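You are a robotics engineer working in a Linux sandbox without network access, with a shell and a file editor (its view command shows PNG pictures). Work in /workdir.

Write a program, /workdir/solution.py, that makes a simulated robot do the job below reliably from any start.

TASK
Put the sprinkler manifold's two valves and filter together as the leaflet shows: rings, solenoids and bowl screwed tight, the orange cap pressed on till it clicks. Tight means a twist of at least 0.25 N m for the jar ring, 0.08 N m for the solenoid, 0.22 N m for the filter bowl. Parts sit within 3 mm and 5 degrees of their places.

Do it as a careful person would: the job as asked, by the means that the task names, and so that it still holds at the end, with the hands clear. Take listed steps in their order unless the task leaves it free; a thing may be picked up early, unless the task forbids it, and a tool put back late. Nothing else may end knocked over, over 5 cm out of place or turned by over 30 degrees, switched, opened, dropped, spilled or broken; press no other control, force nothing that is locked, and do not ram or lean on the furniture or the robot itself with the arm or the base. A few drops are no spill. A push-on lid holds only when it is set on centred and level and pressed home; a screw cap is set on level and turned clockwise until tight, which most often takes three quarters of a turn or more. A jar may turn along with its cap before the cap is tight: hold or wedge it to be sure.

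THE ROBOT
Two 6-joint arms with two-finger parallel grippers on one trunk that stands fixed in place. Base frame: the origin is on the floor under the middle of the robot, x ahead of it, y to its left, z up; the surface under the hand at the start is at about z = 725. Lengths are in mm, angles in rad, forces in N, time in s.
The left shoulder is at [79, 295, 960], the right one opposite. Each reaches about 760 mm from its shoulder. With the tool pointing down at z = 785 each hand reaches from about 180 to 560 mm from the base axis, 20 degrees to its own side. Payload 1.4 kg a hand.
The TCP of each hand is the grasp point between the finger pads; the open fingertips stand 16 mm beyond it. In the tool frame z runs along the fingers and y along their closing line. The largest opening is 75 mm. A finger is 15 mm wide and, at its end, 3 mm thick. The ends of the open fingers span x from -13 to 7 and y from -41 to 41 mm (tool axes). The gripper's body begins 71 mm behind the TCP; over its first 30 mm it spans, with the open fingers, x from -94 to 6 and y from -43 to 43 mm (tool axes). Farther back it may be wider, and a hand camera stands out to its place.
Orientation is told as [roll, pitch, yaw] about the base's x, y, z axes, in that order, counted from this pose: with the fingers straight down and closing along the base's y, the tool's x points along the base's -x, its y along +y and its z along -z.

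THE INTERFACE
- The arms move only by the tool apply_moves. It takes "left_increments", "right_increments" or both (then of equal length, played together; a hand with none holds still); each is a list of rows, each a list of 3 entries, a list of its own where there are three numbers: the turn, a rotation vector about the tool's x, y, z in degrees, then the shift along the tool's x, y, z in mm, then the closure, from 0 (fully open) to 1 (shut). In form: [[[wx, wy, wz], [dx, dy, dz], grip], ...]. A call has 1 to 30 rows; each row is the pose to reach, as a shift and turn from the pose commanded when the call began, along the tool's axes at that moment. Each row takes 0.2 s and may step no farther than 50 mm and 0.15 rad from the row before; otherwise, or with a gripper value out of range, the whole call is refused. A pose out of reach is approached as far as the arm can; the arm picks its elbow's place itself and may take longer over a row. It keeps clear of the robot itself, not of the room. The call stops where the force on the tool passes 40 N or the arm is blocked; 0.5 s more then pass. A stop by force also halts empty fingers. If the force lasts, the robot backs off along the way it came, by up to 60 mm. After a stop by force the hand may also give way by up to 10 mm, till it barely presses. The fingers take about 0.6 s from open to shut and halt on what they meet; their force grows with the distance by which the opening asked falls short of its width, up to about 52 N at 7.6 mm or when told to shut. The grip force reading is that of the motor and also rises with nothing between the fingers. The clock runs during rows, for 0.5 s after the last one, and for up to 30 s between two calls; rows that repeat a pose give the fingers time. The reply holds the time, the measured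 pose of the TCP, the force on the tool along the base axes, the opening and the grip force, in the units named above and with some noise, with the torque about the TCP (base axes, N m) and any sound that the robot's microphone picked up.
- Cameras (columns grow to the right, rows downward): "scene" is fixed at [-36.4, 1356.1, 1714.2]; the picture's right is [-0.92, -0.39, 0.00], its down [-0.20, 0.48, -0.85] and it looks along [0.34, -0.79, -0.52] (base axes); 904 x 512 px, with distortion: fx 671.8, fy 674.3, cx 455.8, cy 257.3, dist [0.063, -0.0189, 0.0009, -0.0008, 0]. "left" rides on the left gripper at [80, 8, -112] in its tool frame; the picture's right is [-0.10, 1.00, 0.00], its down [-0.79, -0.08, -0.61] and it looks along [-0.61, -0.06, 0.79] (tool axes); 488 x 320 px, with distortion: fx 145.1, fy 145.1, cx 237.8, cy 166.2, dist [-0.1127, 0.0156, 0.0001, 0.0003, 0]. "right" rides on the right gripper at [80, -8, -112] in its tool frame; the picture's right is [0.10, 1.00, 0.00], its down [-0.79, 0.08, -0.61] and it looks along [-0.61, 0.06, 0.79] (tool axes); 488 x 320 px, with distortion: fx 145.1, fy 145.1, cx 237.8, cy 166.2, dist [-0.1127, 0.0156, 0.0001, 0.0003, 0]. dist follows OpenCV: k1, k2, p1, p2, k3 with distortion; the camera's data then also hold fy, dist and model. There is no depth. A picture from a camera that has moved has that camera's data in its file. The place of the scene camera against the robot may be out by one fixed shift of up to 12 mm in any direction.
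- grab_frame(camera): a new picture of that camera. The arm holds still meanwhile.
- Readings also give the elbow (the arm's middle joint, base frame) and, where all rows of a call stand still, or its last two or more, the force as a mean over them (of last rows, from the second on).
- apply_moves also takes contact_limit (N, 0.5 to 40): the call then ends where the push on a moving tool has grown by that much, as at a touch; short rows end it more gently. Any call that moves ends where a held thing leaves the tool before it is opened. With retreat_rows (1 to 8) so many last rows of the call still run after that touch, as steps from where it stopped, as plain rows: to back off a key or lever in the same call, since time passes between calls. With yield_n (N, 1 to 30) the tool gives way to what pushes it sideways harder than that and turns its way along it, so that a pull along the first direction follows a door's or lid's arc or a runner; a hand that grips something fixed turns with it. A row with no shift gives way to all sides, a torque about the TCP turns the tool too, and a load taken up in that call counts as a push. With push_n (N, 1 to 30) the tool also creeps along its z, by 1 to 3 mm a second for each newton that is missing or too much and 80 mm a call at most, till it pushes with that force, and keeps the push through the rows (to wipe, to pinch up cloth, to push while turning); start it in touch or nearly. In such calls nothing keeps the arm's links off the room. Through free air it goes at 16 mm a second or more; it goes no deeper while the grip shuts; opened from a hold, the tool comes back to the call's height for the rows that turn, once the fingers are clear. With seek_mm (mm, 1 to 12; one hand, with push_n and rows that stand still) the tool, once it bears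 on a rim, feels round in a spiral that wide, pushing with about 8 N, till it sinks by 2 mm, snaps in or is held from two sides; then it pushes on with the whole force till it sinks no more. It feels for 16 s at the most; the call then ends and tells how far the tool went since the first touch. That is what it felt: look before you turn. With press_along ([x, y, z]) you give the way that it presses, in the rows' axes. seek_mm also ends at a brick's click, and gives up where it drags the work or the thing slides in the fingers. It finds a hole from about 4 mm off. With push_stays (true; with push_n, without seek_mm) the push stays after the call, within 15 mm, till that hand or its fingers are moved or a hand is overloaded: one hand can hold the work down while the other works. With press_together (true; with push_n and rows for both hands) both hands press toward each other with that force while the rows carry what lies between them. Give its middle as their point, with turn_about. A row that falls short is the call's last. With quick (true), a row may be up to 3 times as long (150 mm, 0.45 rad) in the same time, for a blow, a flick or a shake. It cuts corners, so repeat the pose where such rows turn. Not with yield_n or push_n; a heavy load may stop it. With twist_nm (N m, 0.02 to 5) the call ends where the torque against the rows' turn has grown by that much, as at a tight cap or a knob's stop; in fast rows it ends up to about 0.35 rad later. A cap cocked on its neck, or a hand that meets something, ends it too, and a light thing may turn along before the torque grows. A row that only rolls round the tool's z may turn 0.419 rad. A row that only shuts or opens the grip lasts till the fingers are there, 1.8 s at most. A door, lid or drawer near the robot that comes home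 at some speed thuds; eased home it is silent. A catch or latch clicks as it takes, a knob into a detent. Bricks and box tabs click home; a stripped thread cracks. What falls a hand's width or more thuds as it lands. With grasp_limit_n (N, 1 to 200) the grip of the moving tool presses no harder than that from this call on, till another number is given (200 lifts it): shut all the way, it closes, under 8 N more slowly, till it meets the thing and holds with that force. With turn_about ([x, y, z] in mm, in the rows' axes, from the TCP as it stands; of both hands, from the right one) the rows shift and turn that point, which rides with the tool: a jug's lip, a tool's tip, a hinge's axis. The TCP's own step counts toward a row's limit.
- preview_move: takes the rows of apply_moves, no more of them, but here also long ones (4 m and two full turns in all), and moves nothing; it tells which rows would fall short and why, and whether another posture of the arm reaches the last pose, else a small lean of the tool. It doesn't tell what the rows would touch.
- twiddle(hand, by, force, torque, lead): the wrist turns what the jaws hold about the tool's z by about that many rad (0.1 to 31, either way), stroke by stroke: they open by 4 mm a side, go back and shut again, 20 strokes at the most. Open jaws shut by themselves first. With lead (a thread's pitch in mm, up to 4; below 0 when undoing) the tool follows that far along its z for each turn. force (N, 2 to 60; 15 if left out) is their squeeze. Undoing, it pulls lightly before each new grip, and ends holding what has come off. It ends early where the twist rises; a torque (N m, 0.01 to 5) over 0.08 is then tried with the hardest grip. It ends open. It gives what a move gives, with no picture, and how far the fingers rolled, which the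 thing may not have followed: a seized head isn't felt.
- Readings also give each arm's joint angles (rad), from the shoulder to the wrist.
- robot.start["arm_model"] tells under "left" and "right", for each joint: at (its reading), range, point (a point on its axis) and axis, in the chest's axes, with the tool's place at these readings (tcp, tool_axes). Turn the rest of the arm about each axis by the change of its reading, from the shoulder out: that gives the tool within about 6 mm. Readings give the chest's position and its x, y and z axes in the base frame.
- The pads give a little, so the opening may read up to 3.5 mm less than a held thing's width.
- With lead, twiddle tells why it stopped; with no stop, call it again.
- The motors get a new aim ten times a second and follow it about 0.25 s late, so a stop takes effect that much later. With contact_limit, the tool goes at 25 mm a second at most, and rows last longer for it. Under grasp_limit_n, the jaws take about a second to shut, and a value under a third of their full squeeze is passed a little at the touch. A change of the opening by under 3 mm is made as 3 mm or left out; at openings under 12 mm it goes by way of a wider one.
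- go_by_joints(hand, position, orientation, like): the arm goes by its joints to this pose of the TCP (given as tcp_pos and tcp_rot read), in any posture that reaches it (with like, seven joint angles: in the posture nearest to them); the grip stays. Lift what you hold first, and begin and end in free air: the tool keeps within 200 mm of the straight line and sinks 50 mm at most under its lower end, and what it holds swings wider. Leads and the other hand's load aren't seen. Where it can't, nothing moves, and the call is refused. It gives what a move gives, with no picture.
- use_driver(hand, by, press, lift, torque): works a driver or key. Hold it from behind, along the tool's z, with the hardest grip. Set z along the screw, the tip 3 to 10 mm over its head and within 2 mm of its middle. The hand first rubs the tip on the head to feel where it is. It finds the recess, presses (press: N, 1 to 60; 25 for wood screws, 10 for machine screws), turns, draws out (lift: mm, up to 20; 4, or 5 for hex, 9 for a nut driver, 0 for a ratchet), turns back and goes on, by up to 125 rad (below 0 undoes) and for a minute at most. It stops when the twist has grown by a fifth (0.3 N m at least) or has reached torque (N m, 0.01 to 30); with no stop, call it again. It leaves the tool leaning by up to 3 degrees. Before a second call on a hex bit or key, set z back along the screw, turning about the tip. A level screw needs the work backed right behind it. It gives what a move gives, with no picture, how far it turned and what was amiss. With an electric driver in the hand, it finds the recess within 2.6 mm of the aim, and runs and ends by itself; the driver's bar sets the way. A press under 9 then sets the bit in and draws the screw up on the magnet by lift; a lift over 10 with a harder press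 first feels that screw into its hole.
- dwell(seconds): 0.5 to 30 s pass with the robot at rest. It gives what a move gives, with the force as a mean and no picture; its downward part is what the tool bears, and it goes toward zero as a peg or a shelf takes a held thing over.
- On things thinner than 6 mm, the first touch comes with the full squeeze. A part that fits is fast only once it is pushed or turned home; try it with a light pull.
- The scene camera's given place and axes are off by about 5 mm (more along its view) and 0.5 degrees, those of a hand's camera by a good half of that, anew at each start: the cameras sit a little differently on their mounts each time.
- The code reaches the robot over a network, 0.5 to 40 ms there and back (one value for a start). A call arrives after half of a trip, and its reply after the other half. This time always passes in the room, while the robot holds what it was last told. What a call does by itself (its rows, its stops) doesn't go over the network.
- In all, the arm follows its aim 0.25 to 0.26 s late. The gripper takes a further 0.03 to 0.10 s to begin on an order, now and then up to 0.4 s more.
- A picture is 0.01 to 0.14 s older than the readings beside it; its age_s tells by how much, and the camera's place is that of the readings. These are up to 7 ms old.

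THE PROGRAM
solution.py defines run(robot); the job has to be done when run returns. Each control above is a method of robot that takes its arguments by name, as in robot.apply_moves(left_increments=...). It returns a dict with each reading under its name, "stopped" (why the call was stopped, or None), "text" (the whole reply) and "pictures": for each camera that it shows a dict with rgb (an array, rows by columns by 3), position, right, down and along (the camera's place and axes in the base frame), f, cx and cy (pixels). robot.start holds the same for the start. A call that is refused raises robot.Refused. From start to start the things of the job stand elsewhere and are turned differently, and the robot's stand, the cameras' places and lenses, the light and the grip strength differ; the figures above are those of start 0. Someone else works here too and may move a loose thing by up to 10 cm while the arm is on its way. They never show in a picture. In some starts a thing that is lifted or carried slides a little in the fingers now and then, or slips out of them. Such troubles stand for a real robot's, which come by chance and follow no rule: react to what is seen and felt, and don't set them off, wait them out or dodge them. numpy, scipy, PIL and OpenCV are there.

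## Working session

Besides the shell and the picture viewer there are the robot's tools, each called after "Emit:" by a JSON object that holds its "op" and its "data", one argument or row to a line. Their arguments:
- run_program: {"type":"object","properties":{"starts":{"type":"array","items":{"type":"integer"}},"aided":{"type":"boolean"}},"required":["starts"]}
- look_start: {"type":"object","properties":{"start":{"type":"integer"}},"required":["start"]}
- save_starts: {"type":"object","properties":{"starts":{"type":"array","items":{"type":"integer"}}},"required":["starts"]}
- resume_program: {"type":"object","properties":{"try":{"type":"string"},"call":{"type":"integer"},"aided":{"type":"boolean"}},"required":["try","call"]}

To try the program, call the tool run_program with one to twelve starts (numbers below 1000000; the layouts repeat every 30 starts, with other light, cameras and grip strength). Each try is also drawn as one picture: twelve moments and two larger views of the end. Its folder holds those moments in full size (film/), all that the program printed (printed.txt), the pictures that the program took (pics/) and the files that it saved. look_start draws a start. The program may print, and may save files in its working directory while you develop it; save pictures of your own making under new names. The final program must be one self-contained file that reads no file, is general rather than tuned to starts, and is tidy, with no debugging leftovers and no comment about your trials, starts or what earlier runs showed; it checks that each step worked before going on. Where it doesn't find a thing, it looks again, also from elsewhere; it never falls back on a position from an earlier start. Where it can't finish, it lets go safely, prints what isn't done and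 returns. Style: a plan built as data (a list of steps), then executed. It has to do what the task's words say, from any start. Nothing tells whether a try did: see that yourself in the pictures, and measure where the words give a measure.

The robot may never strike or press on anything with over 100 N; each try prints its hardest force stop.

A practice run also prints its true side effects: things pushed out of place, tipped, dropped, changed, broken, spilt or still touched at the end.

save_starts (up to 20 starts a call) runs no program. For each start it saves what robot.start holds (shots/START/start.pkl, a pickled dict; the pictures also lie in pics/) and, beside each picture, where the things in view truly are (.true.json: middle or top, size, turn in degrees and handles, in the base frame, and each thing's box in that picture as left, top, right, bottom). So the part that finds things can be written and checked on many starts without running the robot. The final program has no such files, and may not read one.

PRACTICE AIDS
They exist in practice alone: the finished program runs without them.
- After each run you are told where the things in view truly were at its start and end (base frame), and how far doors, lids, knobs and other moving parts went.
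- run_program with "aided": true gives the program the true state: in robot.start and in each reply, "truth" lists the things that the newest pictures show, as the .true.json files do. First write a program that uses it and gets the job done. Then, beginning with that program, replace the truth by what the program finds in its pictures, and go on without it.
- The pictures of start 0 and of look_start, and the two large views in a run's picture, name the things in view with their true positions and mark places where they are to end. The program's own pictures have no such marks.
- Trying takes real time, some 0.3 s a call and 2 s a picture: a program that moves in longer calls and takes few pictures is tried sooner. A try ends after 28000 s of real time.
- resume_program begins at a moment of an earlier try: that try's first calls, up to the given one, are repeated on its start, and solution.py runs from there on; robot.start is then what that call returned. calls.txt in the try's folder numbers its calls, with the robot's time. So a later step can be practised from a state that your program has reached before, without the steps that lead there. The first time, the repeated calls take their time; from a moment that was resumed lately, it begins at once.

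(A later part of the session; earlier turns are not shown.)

```bash
cd /workdir; cat src/h_plan.py
```

```text
# ---------------------------------------------------------------- planning grips and regrips

ROLLS = np.arange(36) * 10 * DEG
CORNERS = np.array([(6.5, 0, 16), (-6, 0, 16), (-94, 43, -69), (-94, -43, -69), (6, 45, -48), (6, -45, -48),
                    (105, 22, -105), (105, -22, -105), (-80, 0, -115)])


def open_width(radius):
    return min(2 * radius + 13, FULL_OPENING)


def band_grips(kind):
    """Grips across a part's round bands: the tool's pose on the part, half the width held and a cost."""
    for (radius, low, high), tilt, beyond in product(kind.bands, np.arange(-180, 180, 5) * DEG, (3.5, 7, 11, 16)):
        # The fingertips reach that far beyond the part's axis.
        tool, forward = tool_pose(np.zeros(3), 0., tilt), 1 if tilt >= 0 else -1
        tips = carry(tool, CORNERS[:2])
        heights = np.arange(low - 10, high + 10, max((high - low) / 25, .5)) - tips[:, 2].mean()
        tools = shift(forward * (beyond - (forward * tips[:, 0]).max()), 0, heights) @ tool
        line = np.arange(low + .125, high, .25)
        x, _, z = np.moveaxis(carry(inverse(tools), np.outer(line, Z)), -1, 0)
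        inset = np.minimum.reduce([16 - z, 6.5 - x, x + 9, (x - np.interp(z, *FINGER.T[:2])) * .7, z + 15])
        touch = np.clip(inset / 4, 0, 1)
        length = touch.sum(1) / 4 + 1e-6
        balls = hand_balls(2 * radius)
        points = carry(tools, balls[:, :3])
        margin = (kind.shape.distance(points, radius + .5) - balls[:, 3]).min(1)
        good = np.flatnonzero((margin > 1.2) & (kind.shape.distance(points) - balls[:, 3] > -.2).all(1)
                              & (length > min(2.4, .15 * (high - low))))
        cost = (8 / np.clip(length, 1.5, 18) + abs(touch @ line / (4 * length) - kind.length / 2) / 60
                + 4 / np.clip(inset.max(1), 1.5, 7) + 3 / np.clip(margin, 1.2, 5))
        if len(good):
            for i in sorted({good[cost[good].argmin()], *good[np.linspace(0, len(good) - 1, 5).round().astype(int)]}):
                yield tools[i], radius, cost[i]


def tips_at(place, tilt):
    """The tool's pose with the lowest stretch of the fingertips just above a place."""
    tool = tool_pose(np.zeros(3), 0., tilt)
    low, high = sorted(carry(tool, CORNERS[:2]), key=lambda corner: corner[2])
    return moved(tool, place - low - (high - low) * [1, 1, 0] * np.interp(abs(tilt), (0, 30 * DEG), (.5, .12)))


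def wall_grips(kind):
    """A soft ring stays round when it is held by its wall."""
    half = np.ptp(kind.shape.corners[:, 0]) / 2
    for tilt, side in product(np.arange(-20, 61, 5) * DEG, (1, -1)):
        yield tips_at((0, side * (kind.radius - half), .7), tilt), half, 2 * abs(tilt)


def pinches(kind):
    """Grips across a soft ring, with the fingers reaching well below it."""
    for tilt in np.arange(-30, 41, 5) * DEG:
        yield tips_at((0, 0, -6.8), tilt), kind.radius, 3 * abs(tilt - 20 * DEG)


class Grips:
    """The ways to hold a kind of part, but for the roll about its axis."""

    def __init__(self, grips):
        self.tools, self.radii, self.costs = (np.array(a) for a in zip(*grips))
        self.costs -= self.costs.min()
        # A slant about these axes lowers the edge near the hand or, held by the wall, the edge across from it.
        aside, ahead = np.sign(self.tools[:, 1:2, 3].round(3)), np.sign(self.tools[:, :1, 2])
        self.slant_axes = np.where(aside, aside * X, -ahead * Y)

    @staticmethod
    @cache
    def of(kind):
        return Grips(wall_grips(kind) if kind.soft else band_grips(kind))


def way_out(tools):
    """The direction in which open fingers leave a part: up and back, square to the closing line."""
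    closing = tools[..., :3, 1]
    return unit(Z - closing * closing[..., 2:] - .5 * tools[..., :3, 2])


def reach_cost(angles):
    spare = slack(angles)
    return np.where(spare > .06, .06 / np.maximum(spare, .06) + .1 * norm(angles[..., 4:]) ** 2, np.inf)


class Stance:
    """A pose of a part, with the cost of each grip and roll for each arm. The costs are first
    guessed from reach alone; those that matter are then checked against the obstacles."""

    def __init__(self, bench, grips, pose, obstacles, wanted=None, toll=0., sweep=0, slants=(0,)):
        self.bench, self.grips, self.pose, self.obstacles, self.toll = bench, grips, pose, obstacles, toll
        self.rolled = pose @ frame(turn(Z, ROLLS))
        self.costs = np.full((2, len(self.grips.costs), len(ROLLS)), np.inf, np.float32)
        self.checked = np.zeros(self.costs.shape[:2], bool)
        self.sweep, self.slants = sweep, slants
        for a, arm in enumerate(bench.arms):
            chosen = np.flatnonzero(np.ones(len(self.grips.costs)) if wanted is None else wanted[a])
            upward = np.einsum("rj,gjk->grk", self.rolled[:, 2], self.grips.tools[chosen])
            lowest = (upward[..., :3] @ CORNERS.T).min(-1) + upward[..., 3]
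            g, r = np.nonzero((lowest > BOARD_TOP - BOARD_THICK + .5) & (upward[..., 2] < -.15))
            tools = np.array([self.tools(chosen[g], r, slant) for slant in slants])
            needed, *wished = reach_cost(arm.angles_for(tools))
            self.costs[a, chosen[g], r] = needed + np.minimum(sum(wished), 1.5) + 3 * tools[0, :, 2, 1] ** 2
        self.least = self.with_sweep(self.costs).min(-1)

    def tools(self, g, r, slant=0):
        grips = self.grips.tools[g]
        if slant and grips.size:
            grips = frame(Rotation.from_rotvec(slant * self.grips.slant_axes[g]).as_matrix()) @ grips
        return self.rolled[r] @ grips

    def with_sweep(self, costs):
        """A part that is to be screwed must also be free to turn clockwise for some way."""
        return np.max([np.roll(costs, k, -1) for k in range(self.sweep + 1)], 0)

    def check(self, a, g):
        arm, rolls = self.bench.arms[a], np.flatnonzero(np.isfinite(self.costs[a, g]))
        tools, radius = np.array([self.tools(g, rolls, slant) for slant in self.slants]), self.grips.radii[g]
        back = moved(tools[0], 25 * way_out(tools[0]))
        balls = np.vstack([hand_balls(open_width(radius)), finger_balls(2 * radius)])
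        tips = balls[:, 2] > 5
        room = gaps(self.obstacles, carry(tools, balls[:, :3]), balls[:, 3], 10).min(0)
        at_tips = room[:, tips].min(1)
        elsewhere = np.minimum(room[:, ~tips].min(1),
                               gaps(self.obstacles, carry(back, balls[:, :3]), balls[:, 3], 10).min(1))
        penalty = 1 / np.clip(at_tips, .1, 4) + 5 / np.maximum(elsewhere, .1) - .75
        free = (at_tips > .6) & (elsewhere > 2) & (slack(arm.angles_for(back)) > .03)
        self.costs[a, g, rolls] += np.where(free, penalty, np.inf)
        self.least[a, g], self.checked[a, g] = self.with_sweep(self.costs[a, g]).min(), True

    def tool(self, a, g):
        return self.tools(g, self.with_sweep(self.costs[a, g]).argmin())

    def best(self, sweep):
        """The cheapest grip that is free to sweep so far: its cost and a leg that goes nowhere."""
        self.sweep = sweep
        self.least = self.with_sweep(self.costs).min(-1)
        while np.isfinite(self.least).any():
            costs = self.least + self.grips.costs
            a, g = np.unravel_index(costs.argmin(), costs.shape)
            if self.checked[a, g]:
                tool = self.tool(a, g)
                return costs[a, g], Leg(self.bench.arms[a], self.grips.radii[g], tool, tool, self.pose, True)
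            self.check(a, g)
        return np.inf, None


@dataclass
class Leg:
    """One carry of a part, with the tool's poses for taking it and for setting it down."""
    arm: Arm
    radius: float
    take: np.ndarray
    put: np.ndarray
    target: np.ndarray
    last: bool


def turned_over(kind, pose):
    return pose @ frame(turn(X, np.pi), Z * kind.length)


def resting_poses(kind):
    """The ways in which a part lies still on a level floor at the origin, standing first."""
    r, z = kind.shape.corners.T
    hull = cv2.convexHull(np.c_[r, z].astype(np.float32))[:, 0].astype(float)
    poses = [frame()]
    for a, b in zip(hull, np.roll(hull, -1, 0)):
        side, centre = unit(b - a), np.array([0, kind.length / 2]) - a
        if min(a[0], b[0]) > 0 and side[1] > .3 and 2 < centre @ side < norm(b - a) - 2:
            pose = frame(turn(Y, np.arctan2(side[1], side[0])))
            poses.append(lowered(kind, moved(pose, -carry(pose, kind.shape.middle))))
    return poses


def lowered(kind, pose, floor=0.):
    """The pose, moved up or down till the part touches a level floor."""
    r, z = kind.shape.corners.T
    lowest = pose[2, 3] + (z * pose[2, 2] - r * norm(pose[2, :2])).min()
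    return moved(pose, Z * (floor - lowest))


def free_spots(bench, part, count=9):
    """Level places on the table and the board, well apart, with room around them."""
    size = part.kind.shape.radius + 4
    x, y = grid(np.arange(-290, -50, 15.), np.arange(-300, 301, 15.))
    floors = np.where(x < -BOARD_HALF[0], -BOARD_THICK, 0)
    spots = carry(bench.board, np.c_[x, y, floors])
    things = bench.fixture(part)[1:] + bench.scenery(part)[1:]
    room = gaps(things, spots + 8 * Z, size, 50)
    spots = spots[(room > 8) & (abs(x + BOARD_HALF[0]) > size) & (spots[:, 0] > 280)]
    if not len(spots):
        return []
    worth = gaps(things, spots + 8 * Z, size, 50) - abs(spots[:, 1]) / 15
    chosen = []
    while len(chosen) < count and np.isfinite(worth).any():
        chosen.append(spots[worth.argmax()])
        worth[norm(spots - chosen[-1]) < 55] = -np.inf
    return chosen


def cheapest(layers):
    """The cheapest way through one stance of each layer: its cost and its legs (from, to, arm, grip)."""
    while True:
        grip_costs = layers[0][0].grips.costs
        totals, trail = np.zeros(len(layers[0])), []
        for before, after in zip(layers, layers[1:]):
            leaving = np.array([s.least for s in before]) + totals[:, None, None]
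            arriving = np.array([s.least + s.toll for s in after]) + leaving.min(0) + grip_costs
            totals = arriving.min((1, 2))
            trail.append((before, after, leaving.argmin(0), arriving))
        k, legs = totals.argmin(), []
        if not np.isfinite(totals[k]):
            return np.inf, None
        for before, after, source, arriving in reversed(trail):
            a, g = np.unravel_index(arriving[k].argmin(), arriving[k].shape)
            legs.insert(0, (before[source[a, g]], after[k], a, g))
            k = source[a, g]
        unchecked = [(s, a, g) for *ends, a, g in legs for s in ends if not s.checked[a, g]]
        if not unchecked:
            return totals.min(), legs
        for stance, a, g in unchecked:
            if not stance.checked[a, g]:
                stance.check(a, g)


def first_leg(bench, part, legs):
    note("plan", part.kind.name, [(bench.arms[a].hand, round(np.arctan2(s.grips.tools[g][0, 2], -s.grips.tools[g][2, 2]) / DEG), np.round(carry(s.grips.tools[g], 16 * Z)[2], 1).item(), np.round(t.pose[:3, 2:].T.ravel(), 1).tolist()) for s, t, a, g in legs])  #dbg
    start, stop, a, g = legs[0]
    part.pose = start.pose
    return Leg(bench.arms[a], start.grips.radii[g], start.tool(a, g), stop.tool(a, g), stop.pose, len(legs) == 1)


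def plan_leg(bench, part, goal, **demands):
    """The first leg of the best way to bring a part to its goal, by up to two places on the
    bench; None if there is no way."""
    kind, grips, obstacles = part.kind, Grips.of(part.kind), bench.obstacles(part)
    starts = [Stance(bench, grips, pose, obstacles)
              for pose in [part.pose] + [turned_over(kind, part.pose)] * kind.reversible]
    end = Stance(bench, grips, goal, obstacles, **demands)
    cost, legs = cheapest([starts, [end]])
    if cost > 6:
        wanted = np.isfinite(np.min([s.least for s in starts + [end]], 0))
        stops = []
        for spot in free_spots(bench, part):
            standing, *lying = resting_poses(kind)
            stops.append(Stance(bench, grips, moved(standing, spot), obstacles, wanted, 2))
            if abs(part.axis[2] - 1) > .3:
                leans = (0, -9 * DEG, 9 * DEG) if kind.length < 2 * kind.radius else (0,)
                for pose, lean, heading in product(lying, leans, np.arange(8) * 45 * DEG):
                    pose = lowered(kind, frame(turn(Z, heading) @ turn(Y, lean)) @ pose)
                    stops.append(Stance(bench, grips, moved(pose, spot), obstacles, wanted, 2.5 + 6 * abs(lean)))
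        for count in (1, 2):
            if stops and cost > 7 * count - 1:
                cost, legs = min((cost, legs), cheapest([starts] + [stops] * count + [[end]]), key=lambda c: c[0])
    return legs and first_leg(bench, part, legs)
```

```bash
cd /workdir; cat src/j_fitting.py; cat dev/tr.py
```

```text
# ---------------------------------------------------------------- fitting

@dataclass(frozen=True)
class Narrow:
    """Where a part has to find its way: its lip goes over a post or into a bore."""
    rim: float              # the height of the post's or bore's rim above the board
    radius: float
    slant: float = 0        # the lip comes down with its near edge low over a post, its far edge into a bore
    lip: float = 0          # the height of the lip on the part


@dataclass(frozen=True)
class Step:
    """Heights are those of the part's foot above the board."""
    kind: Kind
    port: str
    narrow: Narrow
    rest: float             # where it comes to rest
    guides: tuple = ()      # the kinds of parts that it is aimed at, if not the port itself
    fasten: object = None   # how it is then screwed or pressed on
    home: float = None      # and where that leaves it
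    torque: float = None    # N m
    pitch: float = None

    def pose(self, bench, height):
        return bench.manifold @ shift(*PORTS[self.port], height)

    def plan_leg(self, bench, part):
        if self.kind.soft:
            return plan_leg(bench, part, self.pose(bench, self.narrow.rim + 3), slants=(self.narrow.slant / 2, self.narrow.slant))
        return plan_leg(bench, part, self.pose(bench, self.rest), sweep=3 if self.torque else 0,
                        slants=(0, self.narrow.slant)[:1 + bool(self.narrow.slant)])

    def misfit(self, bench, pose):
        """How far a part is off the port's axis, how it leans and how high it is."""
        local = inverse(self.pose(bench, 0)) @ pose
        middle = carry(local, self.kind.shape.middle) - self.kind.shape.middle
        return norm(middle[:2]), angle_between(local[:3, 2], Z), middle[2]

    def is_placed(self, bench, part):
        offset, lean, height = self.misfit(bench, part.pose)
        return offset < 3.5 and lean < (20 if self.kind.soft else 8) * DEG and height < self.rest + 3.5

    def is_done(self, bench, part):
        _, lean, height = self.misfit(bench, part.pose)
        fast = not self.fasten or lean < 5 * DEG and height < self.home + 2 and (part.tight or not self.torque)
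        return self.is_placed(bench, part) and fast


def sight(bench, step, arms):
    """Measure the held part against its guides in the same pictures, so the cameras' errors cancel."""
    views = [bench.look(arm) for arm in arms]
    parts = [p for p in bench.parts if p.port == step.port and p.kind in step.guides]
    guides = [p.body for p in parts] or placed(bench.manifold, [MOUTHS[step.port]])
    others = [body for body in bench.all_but(*parts) if parts or norm(body[1][:3, 3] - guides[0][1][:3, 3]) > 1]
    others.append((arms[0].part.body[0], arms[0].pose @ arms[0].hold))
    centre = step.pose(bench, step.narrow.rim)[:3, 3]
    for view in views:
        doubt = spread(1e-4, (.9, .9, .2), along(unit(centre - view.eye))[:3, :3])
        motion, _, share = fit_bodies([view], guides, others, centre, doubt, (3,), above=centre[2] - 40)
        note("guide", untwist(motion, centre)[3:], share)  #dbg
        view.pose, view.hands = inverse(motion) @ view.pose, placed(inverse(motion), view.hands)
    return check_hold(bench, arms[0], views)


class Insertion:
    """Sets a held part in its place as one does by hand: it comes down slanting and a little
    short, slides on till its low edge meets the wall, and straightens as it sinks."""

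    def __init__(self, bench, step, arm, near):
        self.bench, self.step, self.arm, self.arms, self.near = bench, step, arm, [arm], near
        self.narrow, self.bias = step.narrow, np.zeros(6)
        if step.kind.soft:
            self.forward = unit(near[:3, 1] * [1, 1, 0]) * -np.sign(arm.hold[1, 3])
        else:
            self.forward = unit(np.cross(near[:3, 1], Z))
            self.forward *= np.sign(self.forward @ (near[:3, 3] - self.arm.shoulder[:3, 3]))
        self.across = np.cross(Z, self.forward)
        self.seat = step.rest + self.narrow.lip - self.narrow.rim

    @property
    def point(self):
        return self.step.pose(self.bench, self.narrow.rim)[:3, 3]

    def tool(self, up, ahead=0., aside=0., slant=0., roll=0.):
        """The tool's pose with the lip's middle so far from the rim's."""
        level = self.step.pose(self.bench, self.narrow.rim - self.narrow.lip)
        lean = twist(np.r_[roll * self.forward - slant * self.across, np.zeros(3)], self.point + up * Z)
        tool = lean @ moved(tool_for(level, self.arm.hold, self.near), up * Z)
        return moved(tool, ahead * self.forward + aside * self.across)

    def play(self, *stations):
        """Run through stations (the arguments of tool), in small steps from each to the next."""
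        stations = np.array([np.r_[station, np.zeros(5)][:5] for station in stations])
        rows = [row for a, b in zip(stations, stations[1:])
                for row in np.linspace(a, b, int(norm((a - b) * [1, 1, 1, 50, 50]) / 2) + 2)[1:]]
        if not self.arm.through([twist(self.bias, self.point) @ self.tool(*row) for row in rows]):
            raise Trouble("the hand was stopped")

    @property
    def depth(self):
        """How far the lip is below the rim."""
        lip = carry(self.arm.pose @ self.arm.hold, self.narrow.lip * Z)
        return self.point[2] - lip[2]

    def reachable(self, slant):
        """As much of a slant as the arm can reach."""
        slants = slant * np.linspace(1, 0, 5)
        angles = self.arm.angles_for(np.array([self.tool(-2, 3, 0, s) for s in slants]))
        return slants[np.minimum(slack(angles), .04).argmax()]

    def approach(self):
        """Bring the part over whatever stands on the port, and the other hand's camera beside it."""
        bench, step = self.bench, self.step
        top = max([self.narrow.rim] + [step.misfit(bench, p.pose)[2] + p.kind.length
                                       for p in bench.parts if p.port == step.port])
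        up, slant = top + 11 + self.narrow.lip - self.narrow.rim, max(self.narrow.slant, 0)
        bench.travel(self.arm, self.tool(up, slant=slant))
        self.arms += watch(bench, self.arm, step.pose(bench, top)[:3, 3])
        sight(bench, step, self.arms)
        self.bias = home_in(self.arm, self.tool(up - 4, slant=slant), self.point, 5 * Z, 1.2, 2, tries=3)

    def hover(self, ahead, aside, slant):
        up = 4 + self.narrow.radius * abs(slant)
        self.bias = home_in(self.arm, self.tool(up + 1, ahead, aside, slant), self.point, 5 * Z, 9, 9, self.bias, 1)
        sight(self.bench, self.step, self.arms)
        self.bias = home_in(self.arm, self.tool(up, ahead, aside, slant), self.point, 5 * Z, .5, 1.2, self.bias)
        state(self.bench, self.arm, self.step, "entry")  #dbg
        return up, ahead, aside, slant

    def enter(self, start):
        """Get the lip past the rim; where it catches, circle a little."""
        _, ahead, aside, slant = start
        self.play(start, *[(-1.2, ahead, aside, slant), (-1.7, 2, aside, slant), (-3.2, 1)] * bool(slant), (-4.5,))
        state(self.bench, self.arm, self.step, "enter")  #dbg
        if self.depth < 2.2:
            self.play((-4.5,), *[(-3.5, 3 * np.cos(a) - 1.5, 3 * np.sin(a)) for a in np.arange(8) * 72 * DEG], (-4.5,))
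            state(self.bench, self.arm, self.step, "circled")  #dbg
        return self.depth > min(2, -self.seat - 1)

    def sink(self):
        """Go down to the seat; where the part jams, rock it."""
        low = self.seat - 2
        if low < -4.5:
            self.play((-4.5,), (low,))
            state(self.bench, self.arm, self.step, "sink")  #dbg
        for rock in np.array([2.5, 5]) * DEG:
            if self.depth < -self.seat - 1.5:
                self.play((low,), *[(low - 1, 2 * np.cos(a), 2 * np.sin(a), self.reachable(-rock * np.cos(a)), -rock * np.sin(a))
                                    for a in np.arange(7) * 72 * DEG], (low - 1,))
                state(self.bench, self.arm, self.step, "rocked")  #dbg
        return self.depth > -self.seat - 2

    def attempt(self, number):
        slant = self.reachable(self.narrow.slant * (number % 3 < 2))
        short = np.clip(self.narrow.radius / 4, 1.2, 3) if slant else .4
        aside = (0, 0, 0, 1, -1, .7, -.7)[number]
        if self.enter(self.hover(-short, aside, slant)) and self.sink():
            sight(self.bench, self.step, self.arms)
            state(self.bench, self.arm, self.step, "seated")  #dbg
            if self.depth > -self.seat - 3.2:
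                return True
        self.arm.straight(moved(self.arm.aim, (max(self.depth, 0) + 10) * Z), 5)
        return False

    def insert(self):
        if not any(self.attempt(number) for number in range(7)):
            raise Trouble(f"the {self.step.kind.name} does not go in")

    def hook(self):
        """A ring that is held by its wall is hooked over the post, drawn against it and levelled."""
        slant = self.reachable(self.narrow.slant)
        station = (2, 2, 0, slant)
        self.play(self.hover(-2, 0, slant), (2, -2, 0, slant), station)
        for _ in range(2):
            sight(self.bench, self.step, self.arms)
            miss = (self.arm.pose @ self.arm.hold)[:3, 3] - self.point
            ahead, aside = miss @ self.forward, miss @ self.across
            state(self.bench, self.arm, self.step, "hooked")  #dbg
            if ahead > -.9 and abs(aside) < .6:
                break
            before, station = station, np.add(station, (0, .9 * max(-ahead - .3, 0), -.9 * aside, 0))
            self.play(before, station)
        self.play(station, (-2, *station[1:3], min(slant, 4 * DEG)))
        state(self.bench, self.arm, self.step, "levelled")  #dbg


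def press(arm, point, forces, travel=np.inf):
    """Push straight down on a point, harder and harder, till there is a snap or the hand has gone
    so far. The command runs ahead by what the joints give, so the hand keeps its place and its angle."""
    aim, start, bias = arm.aim, arm.pose, np.zeros(6)
    for force in forces:
        angles = arm.angles_for(twist(bias, point) @ aim)
        arm.follow([angles + arm.give(angles, point, -force * Z)], 3)
        drift = untwist(arm.pose @ inverse(start), point)
        note("press", force, drift[3:], sounds(arm))  #dbg
        if "snap" in arm.reply["text"] or -drift[5] > travel or arm.reply["stopped"]:
            break
        bias = bias - drift * [.5, .5, .5, .75, .75, 0]
    arm.follow([arm.angles_for(aim)], 6)


def snap_on(bench, step, part):
    """Press on the middle of a cap with the shut fingers' lower corner."""
    point, choices, obstacles = carry(part.pose, part.kind.length * Z), [], bench.obstacles()
    for arm in bench.arms:
        offset = point - arm.shoulder[:3, 3]
        swing, tilt = grid(np.arange(-45, 46, 15) * DEG, np.arange(15, 71, 5) * DEG)
        tools = tool_pose(point, np.arctan2(offset[1], offset[0]) + swing, tilt) @ shift(*-CORNERS[0])
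        angles = arm.angles_for(moved(tools, 8 * Z))
        costs = reach_cost(angles) + 2 * tilt + abs(swing) + 10 / np.clip(bench.room(arm, angles, obstacles, 0), .1, 7)
        costs = np.where(slack(angles) > .15, costs, np.inf)
        choices.append((costs.min(), arm, tools[costs.argmin()]))
    cost, arm, tool = min(choices, key=lambda choice: choice[0])
    if cost > 10:
        raise Trouble(f"no way to press on the {part.kind.name}")
    come_near(bench, arm, tool, 0)
    bench.look(arm)
    bias = home_in(arm, moved(tool, 4 * Z), point, 5 * Z, 1, 1.2)
    arm.straight(twist(bias, point) @ moved(tool, -1.5 * Z), 3)
    press(arm, point, range(5, 36, 5))
    withdraw(bench, arm)


def push_down(bench, step, part):
    """Push a ring down its post with the open fingertips, one on its high side and one on its low."""
    rim, width = step.pose(bench, step.narrow.rim)[:3, 3], 2 * step.narrow.radius + 4.5
    stance = Stance(bench, Grips(pinches(part.kind)), step.pose(bench, step.narrow.rim - 2.4), bench.obstacles(part))
    stance.costs += 3 * abs(stance.rolled[:, :3, 0] @ unit(part.axis * [1, 1, 0]))
    _, leg = stance.best(1)
    if leg is None:
        raise Trouble(f"no way to press on the {part.kind.name}")
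    above = max(part.middle[2] + part.kind.length / 2 + width / 2 * norm(part.axis[:2]) - rim[2], 0)
    arm, rotation, point = leg.arm, frame(leg.take[:3, :3]), rim + above * Z
    tool = moved(rotation, point - min(carry(rotation, CORNERS[:2]), key=lambda corner: corner[2]))
    come_near(bench, arm, moved(tool, 3 * Z), width)
    error = arm["opening"] - width
    if abs(error) > .7:
        arm.set_opening(width + 8)
        arm.set_opening(width - error)
    bench.look(arm)
    bias = home_in(arm, moved(tool, 8 * Z), rim, 5 * Z, 9, 9, tries=1)
    bench.look(arm)
    bias = home_in(arm, moved(tool, 3 * Z), rim, 5 * Z, .5, 1.2, bias)
    arm.straight(twist(bias, rim) @ moved(tool, -2 * Z), 2)
    press(arm, point, (1, 2, 3, 4, 5.5, 7, 9, 11, 14, 17, 20, 24, 28), above + 14)
    arm.straight(moved(tool, 4 * Z), 6)
    withdraw(bench, arm)


def best_stroke(bench, part, pose):
    """The grip and the angle for the strokes that screw a part down to a pose."""
    stance, choices = Stance(bench, Grips.of(part.kind), pose, bench.obstacles(part)), []
    for sweep in (13, 11, 9, 7, 5, 3):
        cost, leg = stance.best(sweep)
        choices.append((cost + 25 / sweep, leg, sweep * 10 * DEG))
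    _, leg, span = min(choices, key=lambda choice: choice[0])
    if leg is None:
        raise Trouble(f"no way to turn the {part.kind.name}")
    return leg, span


def arc(tool, centre, start, end, step=.14):
    """Poses of the tool on its way clockwise round an upright axis."""
    angles = np.linspace(start, end, int(abs(end - start) / step) + 2)[1:]
    return twist(np.outer(-angles, np.eye(6)[2]), centre) @ tool


def screw(bench, step, part):
    """Turn a part clockwise, stroke by stroke, till it is down and the twist stops the hand at once."""
    leg, span = best_stroke(bench, part, step.pose(bench, step.home))
    arm, grip, height = leg.arm, inverse(leg.target) @ leg.take, step.misfit(bench, part.pose)[2]
    part.pose = step.pose(bench, height)
    note("stroke", arm.hand, span / DEG, angle_between(leg.take[:3, 2], -Z) / DEG)  #dbg
    come_near(bench, arm, part.pose @ grip, open_width(leg.radius))
    bench.look(arm)
    arm.straight(part.pose @ grip, 7)
    torque, stalls, heights, turned = 1.1 * step.torque, 0, [height], 0.
    while len(heights) * span < 2 * np.pi * ((step.rest - step.home) / step.pitch + 3) and not part.tight:
        tool, centre = part.pose @ grip, part.pose[:3, 3]
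        if turned:
            arm.through([*arc(tool, centre, turned, 0), tool])
        arm.squeeze(part.kind.squeeze)
        if abs(arm["opening"] - 2 * leg.radius + 1.5) > 4:
            raise Trouble(f"the fingers missed the {part.kind.name}")
        start, pace = arm.pose, .14 if height > step.home + 1.6 else .08
        free = arm.through(arc(moved(tool, -1.5 * Z), centre, 0, span, pace), twist_nm=torque)
        stalled = "torque" in (arm.reply["stopped"] or "")
        turned = -untwist(arm.pose @ inverse(start), centre)[2]
        note("turn", turned / DEG, arm["opening"], arm["gripper_force"], sounds(arm))  #dbg
        if free:
            arm.through([arm.pose])
        arm.set_opening(open_width(leg.radius))
        height = max(height - step.pitch * turned / (2 * np.pi), step.home - 1)
        if len(heights) % 3 == 0 or not free or height < step.home + 2.5 or part.kind.radius < 15:
            bench.loosen(.3 if free else 1.5)
            view, part.pose = bench.look(arm), step.pose(bench, height)
            refit(bench, part, [view], spread(1 * DEG, (.8, .8, 1.5)))
            found(bench, part, None, [view], "screw")  #dbg
            offset, _, height = step.misfit(bench, part.pose)
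            if offset > 3.5:
                raise Trouble(f"the {part.kind.name} is off its thread")
        part.pose = step.pose(bench, height)
        heights.append(height)
        stalls = stalls + 1 if stalled and turned < 15 * DEG else 0
        if height < step.home + 1.5:
            # Fingers that slip on a part that is down have turned it harder than was asked.
            slipping = (sum(h < step.home + 1.5 for h in heights) - 1) * span > 2 * np.pi * (2.5 / step.pitch + .5)
            part.tight = stalls >= 2 or slipping
        elif stalls >= 2:
            torque, stalls = 1.5 * torque, 0
            if torque > 3 * step.torque:
                break
    withdraw(bench, arm)
import re,sys
f=sys.argv[1];lo,hi=int(sys.argv[2]),int(sys.argv[3]);skip=sys.argv[4] if len(sys.argv)>4 else 'look|miss|fingers|refit'
import glob
f=glob.glob(f'/workdir/runs/{f.split("_")[0].zfill(3)}_start{f.split("_")[1]}/trace.txt')[0];n=0
for l in open(f).read().splitlines():
    if l.split() and l.split()[0].isdigit(): n=int(l.split()[0])
    if re.search(skip,l) or not lo<=n<=hi: continue
    l=re.sub(r' +',' ',l).replace('[ ','[').replace(' ]',']').replace(' None []','').replace(' []','').replace("'foot_top_z': ",'').replace('.0,',',').replace('.0]',']')
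    l=re.sub(r'(-?\d+\.\d)\d(?=[ \]])',lambda m:m.group(1) if 'M [' not in l[:m.start()] and 'refit' not in l and 'look' not in l else m.group(0),l)
    print(l[:200])
```

```bash
cd /workdir/dev; python tr.py 21_7 0 2000 'look|miss|fingers|refit|guide|hold |held|entry|enter|sink|turn |screw |press|shut|stock' | cut -c1-170 | head -150
```

```text
32 BEGIN 0 diaphragm middle valve t 0
37 examine diaphragm (-168,159,1.6) t0 q0.7 sh0.4 e1 TRUE t0 err(-0.3,0.4,0.6)
37 STEP diaphragm middle valve [262.2 0. -11.4] 0
37 plan diaphragm [('left', 30, 15.6, [-0, 0, 1, 560, 48.2, 772.3])]
40 reach diaphragm (-168,159,1.6) t0 q0.6 sh0.4 e1 rival1.0 d0.6 TRUE t0 err(-0.2,-0.1,0.6)
60 seated [-0.6 -0.6 35.3 -0.3 -0.4] lag [1.0 -1.0 -2.5]
65 examine diaphragm (40,-1,48.3) t1 q0.4 sh0.5 e1.1 TRUE t0 err(-0.3,0.2,-0.7)
65 STEP diaphragm middle valve [0.9 0.5 35.2] 0
65 BEGIN 1 diaphragm right valve t 0
70 examine diaphragm (-198,234,2.4) t0 q0.7 sh0.5 e1 TRUE t0 err(-1.1,0.1,1.4)
70 STEP diaphragm right valve [399.1 0. -10.6] 0
70 plan diaphragm [('right', 50, 17.2, [-0, 0, 1, 560.1, -38.2, 772.3])]
74 reach diaphragm (-200,234,2.8) t2 q0.5 sh0.4 e0.5 rival1.6 d1.7 TRUE t0 err(-2.7,0.5,1.8)
90 seated [-1.8 -1.5 35.8 8.8 5.4] lag [-0.7 0.2 -3.2]
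95 examine diaphragm (40,-86,48.4) t1 q0.2 sh0.5 e1.1 TRUE t0 err(0.3,0.2,-0.6)
95 STEP diaphragm right valve [0.4 0.5 35.3] 0
95 BEGIN 2 spring middle valve t 0
100 examine spring (-187,60,-3.0) t1 q0.5 sh0.6 e1 TRUE t0 err(0.7,0,0.0)
100 STEP spring middle valve [235.5 1.4 -11.9] 0
100 plan spring [('left', 35, 8.1, [-0, 0, 1, 560.3, 47.7, 792])]
103 reach spring (-187,58,-2.9) t1 q0.4 sh0.6 e1 rival1.0 d2.1 TRUE t0 err(1.3,-1.9,0.1)
120 circled [0.6 -0.8 57.5 -0. 0.3] lag [-0.2 0.3 -1.6]
123 seated [0.5 -0.1 52.8 0.1 0.2] lag [0.0 -0.4 -1.8]
128 examine spring (41,0,63.6) t1 q-0.0 sh0.4 e1.1 TRUE t0 err(-0.3,1.4,-0.4)
128 STEP spring middle valve [0.6 0.6 54.6] 0
128 BEGIN 3 spring right valve t 0
133 examine spring (-40,-83,8.7) t0 q0.6 sh0.5 e1 TRUE t0 err(-1,-0.2,-0.3)
133 STEP spring right valve [80.6 0. -0.2] 0
133 plan spring [('right', 30, 8.1, [-0, 0, 1, 560.6, -38.3, 792])]
136 reach spring (-38,-84,8.8) t0 q0.0 sh0.3 e1 rival1.1 d2.4 TRUE t0 err(1.2,-1,-0.2)
155 circled [2.9 3.0 59.7 -1.2 -0.9] lag [-2.2 -1.5 -3.2]
165 circled [3.1 1.4 61.1 -1.2 -0.2] lag [-3.1 -0.7 -4.9]
175 circled [1.8 1. 58.4 -0.4 -0.1] lag [-0.9 -0.0 -2.1]
177 rocked [4.3 1.0 53.9 -1. -0.0] lag [-3.3 -0.0 -2.3]
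179 seated [2.8 -0.2 53.2 10.9 7.0] lag [-3.3 -0.0 -2.3]
184 examine spring (41,-85,64.0) t0 q-0.0 sh0.4 e1.1 TRUE t0 err(-0.1,1,0.0)
184 STEP spring right valve [0.9 0.4 55.0] 0
184 BEGIN 4 bonnet middle valve t 0
189 examine bonnet (-9,204,22.6) t0 q0.7 sh0.4 e1 TRUE t0 err(0.5,0.2,-0.4)
189 STEP bonnet middle valve [211.0 0. -0.3] 0
189 plan bonnet [('left', 55, 15.8, [-0, 0, 1, 560.5, 47.2, 783.3])]
192 reach bonnet (-9,204,22.9) t0 q0.7 sh0.5 e1 rival1.0 d0.3 TRUE t0 err(0.6,0.4,-0.1)
209 circled [0.2 0.3 46.2 0.2 -0.1] lag [0.8 -0.9 -0.4]
212 seated [0.8 -0.7 45.8 0.4 -0.2] lag [1.0 -0.4 -1.0]
217 examine bonnet (40,-1,69.6) t0 q0.2 sh0.4 e1.1 TRUE t0 err(-1,-0.6,-0.4)
217 STEP bonnet middle valve [0.6 0.3 46.5] 0
217 BEGIN 5 bonnet right valve t 0
222 examine bonnet (-10,280,22.9) t0 q-0.9 sh0.0 e1 TRUE t0 err(83.1,-6.9,-0.1)
256 examine bonnet (-92,287,22.6) t1 q0.7 sh0.4 e1 TRUE t0 err(0.6,0.2,-0.4)
256 STEP bonnet right valve [396.1 0.7 -0.4] 0
256 plan bonnet [('left', 55, 15.8, [-0, 0, 1, 560.1, -38.1, 783.3])]
259 reach bonnet (-91,287,23.1) t1 q0.8 sh0.5 e1 rival1.0 d2.0 TRUE t0 err(2.5,0.1,0.1)
280 seated [0.0 0.3 43.9 0.3 -0.0] lag [2.1 1.1 -0.8]
285 examine bonnet (41,-87,69.2) t1 q0.1 sh0.5 e1.1 TRUE t0 err(-0.7,0.4,-0.8)
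285 STEP bonnet right valve [0.5 0.6 46.1] 0
285 BEGIN 6 jar ring middle valve t 0
290 examine jar ring (89,196,8.3) t0 q0.7 sh0.4 e1 TRUE t0 err(1.2,0.4,-0.7)
290 STEP jar ring middle valve [203.0 0. -0.4] 0
290 plan jar ring [('left', 45, 8.4, [-0, 0, 1, 560.6, 47.3, 785])]
293 reach jar ring (89,196,8.3) t0 q0.8 sh0.4 e1 rival1.0 d0.5 TRUE t0 err(1.4,-0.1,-0.7)
312 rocked [2.1 -2.2 48.1 -0.6 0.5] lag [-0.5 2.3 -1.9]
314 seated [2.5 -1.2 49.3 -0.2 0.6] lag [-0.5 2.3 -1.9]
320 examine jar ring (40,-1,57.3) t0 q0.5 sh0.4 e1.1 TRUE t0 err(-1,-0.8,-0.7)
320 STEP jar ring middle valve [0.5 0.4 48.5] 0
320 stroke left 110.0 60.0
382 stopped left stopped in row 5 (left hand): the torque grew by the amount asked; the commanded pose is now the measured one
387 stopped left stopped in row 3 (left hand): the torque grew by the amount asked; the commanded pose is now the measured one
392 stopped left stopped in row 3 (left hand): the torque grew by the amount asked; the commanded pose is now the measured one
400 examine jar ring (40,1,48.6) t1 q0.7 sh0.4 e1.1 TRUE t0 err(-2.4,2,-0.4)
400 STEP jar ring middle valve [0.5 1.1 39.8] 0
400 BEGIN 7 jar ring right valve t 0
406 examine jar ring (93,315,8.8) t1 q0.7 sh0.4 e0.8 TRUE t0 err(-1.3,2.2,-0.2)
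406 STEP jar ring right valve [404.2 1.3 0.0] 0
406 plan jar ring [('left', 45, 8.4, [-0, 0, 1, 561.2, -37.8, 785])]
409 reach jar ring (93,315,8.8) t1 q0.7 sh0.4 e0.8 rival1.0 d0.3 TRUE t0 err(-1.1,2.3,-0.2)
430 seated [-0.3 0. 48.3 -0.7 0.1] lag [0.9 -1.9 -2.1]
436 examine jar ring (42,-87,56.3) t1 q0.5 sh0.4 e1.1 TRUE t0 err(-0.3,1.3,-1.7)
436 STEP jar ring right valve [0.9 0.5 47.5] 0
436 stroke right 110.0 50.0
493 stopped right stopped in row 22 (right hand): the torque grew by the amount asked; the commanded pose is now the measured one
498 stopped right stopped in row 4 (right hand): the torque grew by the amount asked; the commanded pose is now the measured one
503 stopped right stopped in row 2 (right hand): the torque grew by the amount asked; the commanded pose is now the measured one
510 examine jar ring (41,-86,48.2) t1 q0.7 sh0.4 e1.1 TRUE t0 err(3.1,3.2,-0.8)
510 STEP jar ring right valve [0.5 1.0 39.4] 0
510 BEGIN 8 plunger middle valve t 0
515 examine plunger (-66,-83,14.9) t0 q0.4 sh0.6 e1 TRUE t0 err(2.8,2,-0.1)
515 STEP plunger middle valve [134.8 0. -0.1] 0
515 plan plunger [('left', 55, 25.9, [-0, 0, 1, 560.1, 47.9, 814.2])]
519 reach plunger (-67,-82,14.8) t0 q0.4 sh0.6 e1 rival1.0 d0.7 TRUE t0 err(2.4,2.6,-0.2)
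540 seated [-0.4 0.5 77.1 -0.0 -0.1] lag [1.9 0.4 -0.2]
545 examine plunger (38,2,89.9) t16 q0.1 sh0.6 e0.8 TRUE t0 err(-0.3,4.7,-2.1)
550 examine plunger (40,-0,91.4) t0 q0.1 sh0.6 e1.1 TRUE t0 err(1.7,3,-0.6)
550 STEP plunger middle valve [0.5 0.2 76.4] 0
550 BEGIN 9 plunger right valve t 0
554 examine plunger (-38,-158,14.7) t1 q0.2 sh0.6 e1 TRUE t0 err(3.2,2.2,-0.3)
554 STEP plunger right valve [106.4 0.8 -0.3] 0
554 plan plunger [('left', 55, 25.9, [-0, 0, 1, 560.9, -38.1, 814.2])]
558 reach plunger (-38,-158,14.6) t1 q0.2 sh0.6 e1 rival1.1 d0.6 TRUE t0 err(2.6,2.4,-0.4)
575 rocked [2.5 -4.1 76.7 -0.6 1.1] lag [-1.6 3.6 -2.3]
577 seated [2.7 -4.1 76.1 -0.4 1.4] lag [-1.6 3.6 -2.3]
582 examine plunger (25,-73,81.1) t25 q0.1 sh0.2 e0.8 TRUE t0 err(-13.2,15.9,-10.9)
587 examine plunger (41,-86,91.6) t1 q0.1 sh0.6 e1.1 TRUE t0 err(2.7,3,-0.4)
587 STEP plunger right valve [0.1 0.5 76.6] 0
587 BEGIN 10 solenoid middle valve t 0
592 examine solenoid (-167,35,1.2) t90 q0.6 sh0.4 e1 TRUE t90 err(2.3,4.8,0.2)
592 STEP solenoid middle valve [209.5 90.0 -21.7] 0
592 plan solenoid [('left', 80, 21.2, [-0, 0, 1, 559.9, 48, 825.3])]
595 reach solenoid (-167,35,1.2) t90 q0.5 sh0.4 e1 rival1.0 d0.7 TRUE t90 err(1.7,5.3,0.2)
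616 rocked [1.0 -1.9 88.4 -0.3 0.4] lag [0.7 0.9 0.7]
618 seated [0.7 -0.2 88.8 -0.0 0.2] lag [0.7 0.9 0.7]
624 examine solenoid (41,0,111.2) t0 q-0.0 sh0.5 e1.1 TRUE t0 err(2.6,4,-3.8)
624 STEP solenoid middle valve [0.7 0.2 88.1] 0
624 stroke left 130.0 65.0
626 route 16 -0.3 [11.6 4.4]
680 stopped left stopped in row 3 (left hand): the torque grew by the amount asked; the commanded pose is now the measured one
685 stopped left stopped in row 3 (left hand): the torque grew by the amount asked; the commanded pose is now the measured one
693 examine solenoid (40,1,107.2) t2 q0.4 sh0.5 e1.1 TRUE t0 err(1.6,3.8,-3.8)
693 STEP solenoid middle valve [0.0 2.3 84.1] 0
693 BEGIN 11 solenoid right valve t 0
697 examine solenoid (-108,-123,13.0) t89 q0.5 sh0.5 e1 TRUE t90 err(0.1,0.3,0.0)
697 STEP solenoid right valve [152.5 89.2 -9.9] 0
697 plan solenoid [('right', 80, 21.2, [-0, -0, 1, 559.9, -37.3, 825.3])]
700 reach solenoid (-108,-123,13.0) t89 q0.5 sh0.4 e1 rival1.0 d0.3 TRUE t90 err(-0.1,0.1,0.0)
704 route 15 1.4 [14. 9.6]
721 seated [0.6 0.5 88.9 -0.3 -0.2] lag [1.7 -2.2 -1.1]
727 examine solenoid (19,-50,23.0) t180 q0.2 sh0.1 e1 TRUE t0 err(-16.7,38.6,-92.0)
731 examine solenoid (57,-61,12.6) t90 q0.1 sh0.1 e1 TRUE t0 err(20.7,28,-102.4)
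735 examine solenoid (39,-86,110.7) t0 q0.4 sh0.4 e1.1 TRUE t0 err(3,2.6,-4.3)
735 STEP solenoid right valve [0.6 0.4 87.6] 0
735 stroke right 130.0 70.0
783 stopped right stopped in row 29 (right hand): the torque grew by the amount asked; the commanded pose is now the measured one
788 stopped right stopped in row 3 (right hand): the torque grew by the amount asked; the commanded pose is now the measured one
793 stopped right stopped in row 3 (right hand): the torque grew by the amount asked; the commanded pose is now the measured one
800 examine solenoid (38,-86,107.0) t2 q0.3 sh0.4 e1.1 TRUE t0 err(15.4,8.2,-4.0)
800 STEP solenoid right valve [0.4 1.5 83.8] 0
800 BEGIN 12 gasket filter t 0
804 examine gasket (-7,-212,9.6) t1 q0.5 sh0.6 e0.8 TRUE t0 err(19.9,6.2,-0.4)
804 STEP gasket filter [302.1 1.0 7.5] 0
807 reach gasket (-6,-212,9.1) t1 q0.3 sh0.5 e0.8 rival1.0 d0.9 TRUE t0 err(20.6,6.5,-0.9)
823 examine gasket (-1,-223,10.3) t21 q0.6 sh0.5 e0.8 TRUE t21 err(20.6,6.4,-0.7)
823 STEP gasket filter [311.9 20.5 8.2] 0
823 plan gasket [('right', 50, 5.7, [-0, 0, 1, 561.9, 134.3, 790.1])]
826 reach gasket (-1,-223,10.0) t21 q0.4 sh0.3 e0.8 rival1.0 d0.9 TRUE t21 err(21.4,6.2,-1.0)
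844 hooked [0.2 -1.6 53.4 7.9 -9.0] lag [-0.1 0.8 -0.2]
847 hooked [-0.1 -0.4 53.7 7.5 -8.8] lag [-0.7 1.9 -1.0]
848 levelled [-2.3 5.8 50.9 2.4 -3.6] lag [0.3 -1.6 -1.8]
853 examine gasket (38,91,48.0) t30 q0.5 sh0.4 e0.8 TRUE t29 err(10.3,8,0.0)
853 route 17 2.8 [-25.9 14.]
859 examine gasket (39,91,47.3) t30 q0.7 sh0.4 e0.8 TRUE t29 err(11.2,8.4,-0.7)
859 STEP gasket filter [5.7 29.7 45.3] 0
```

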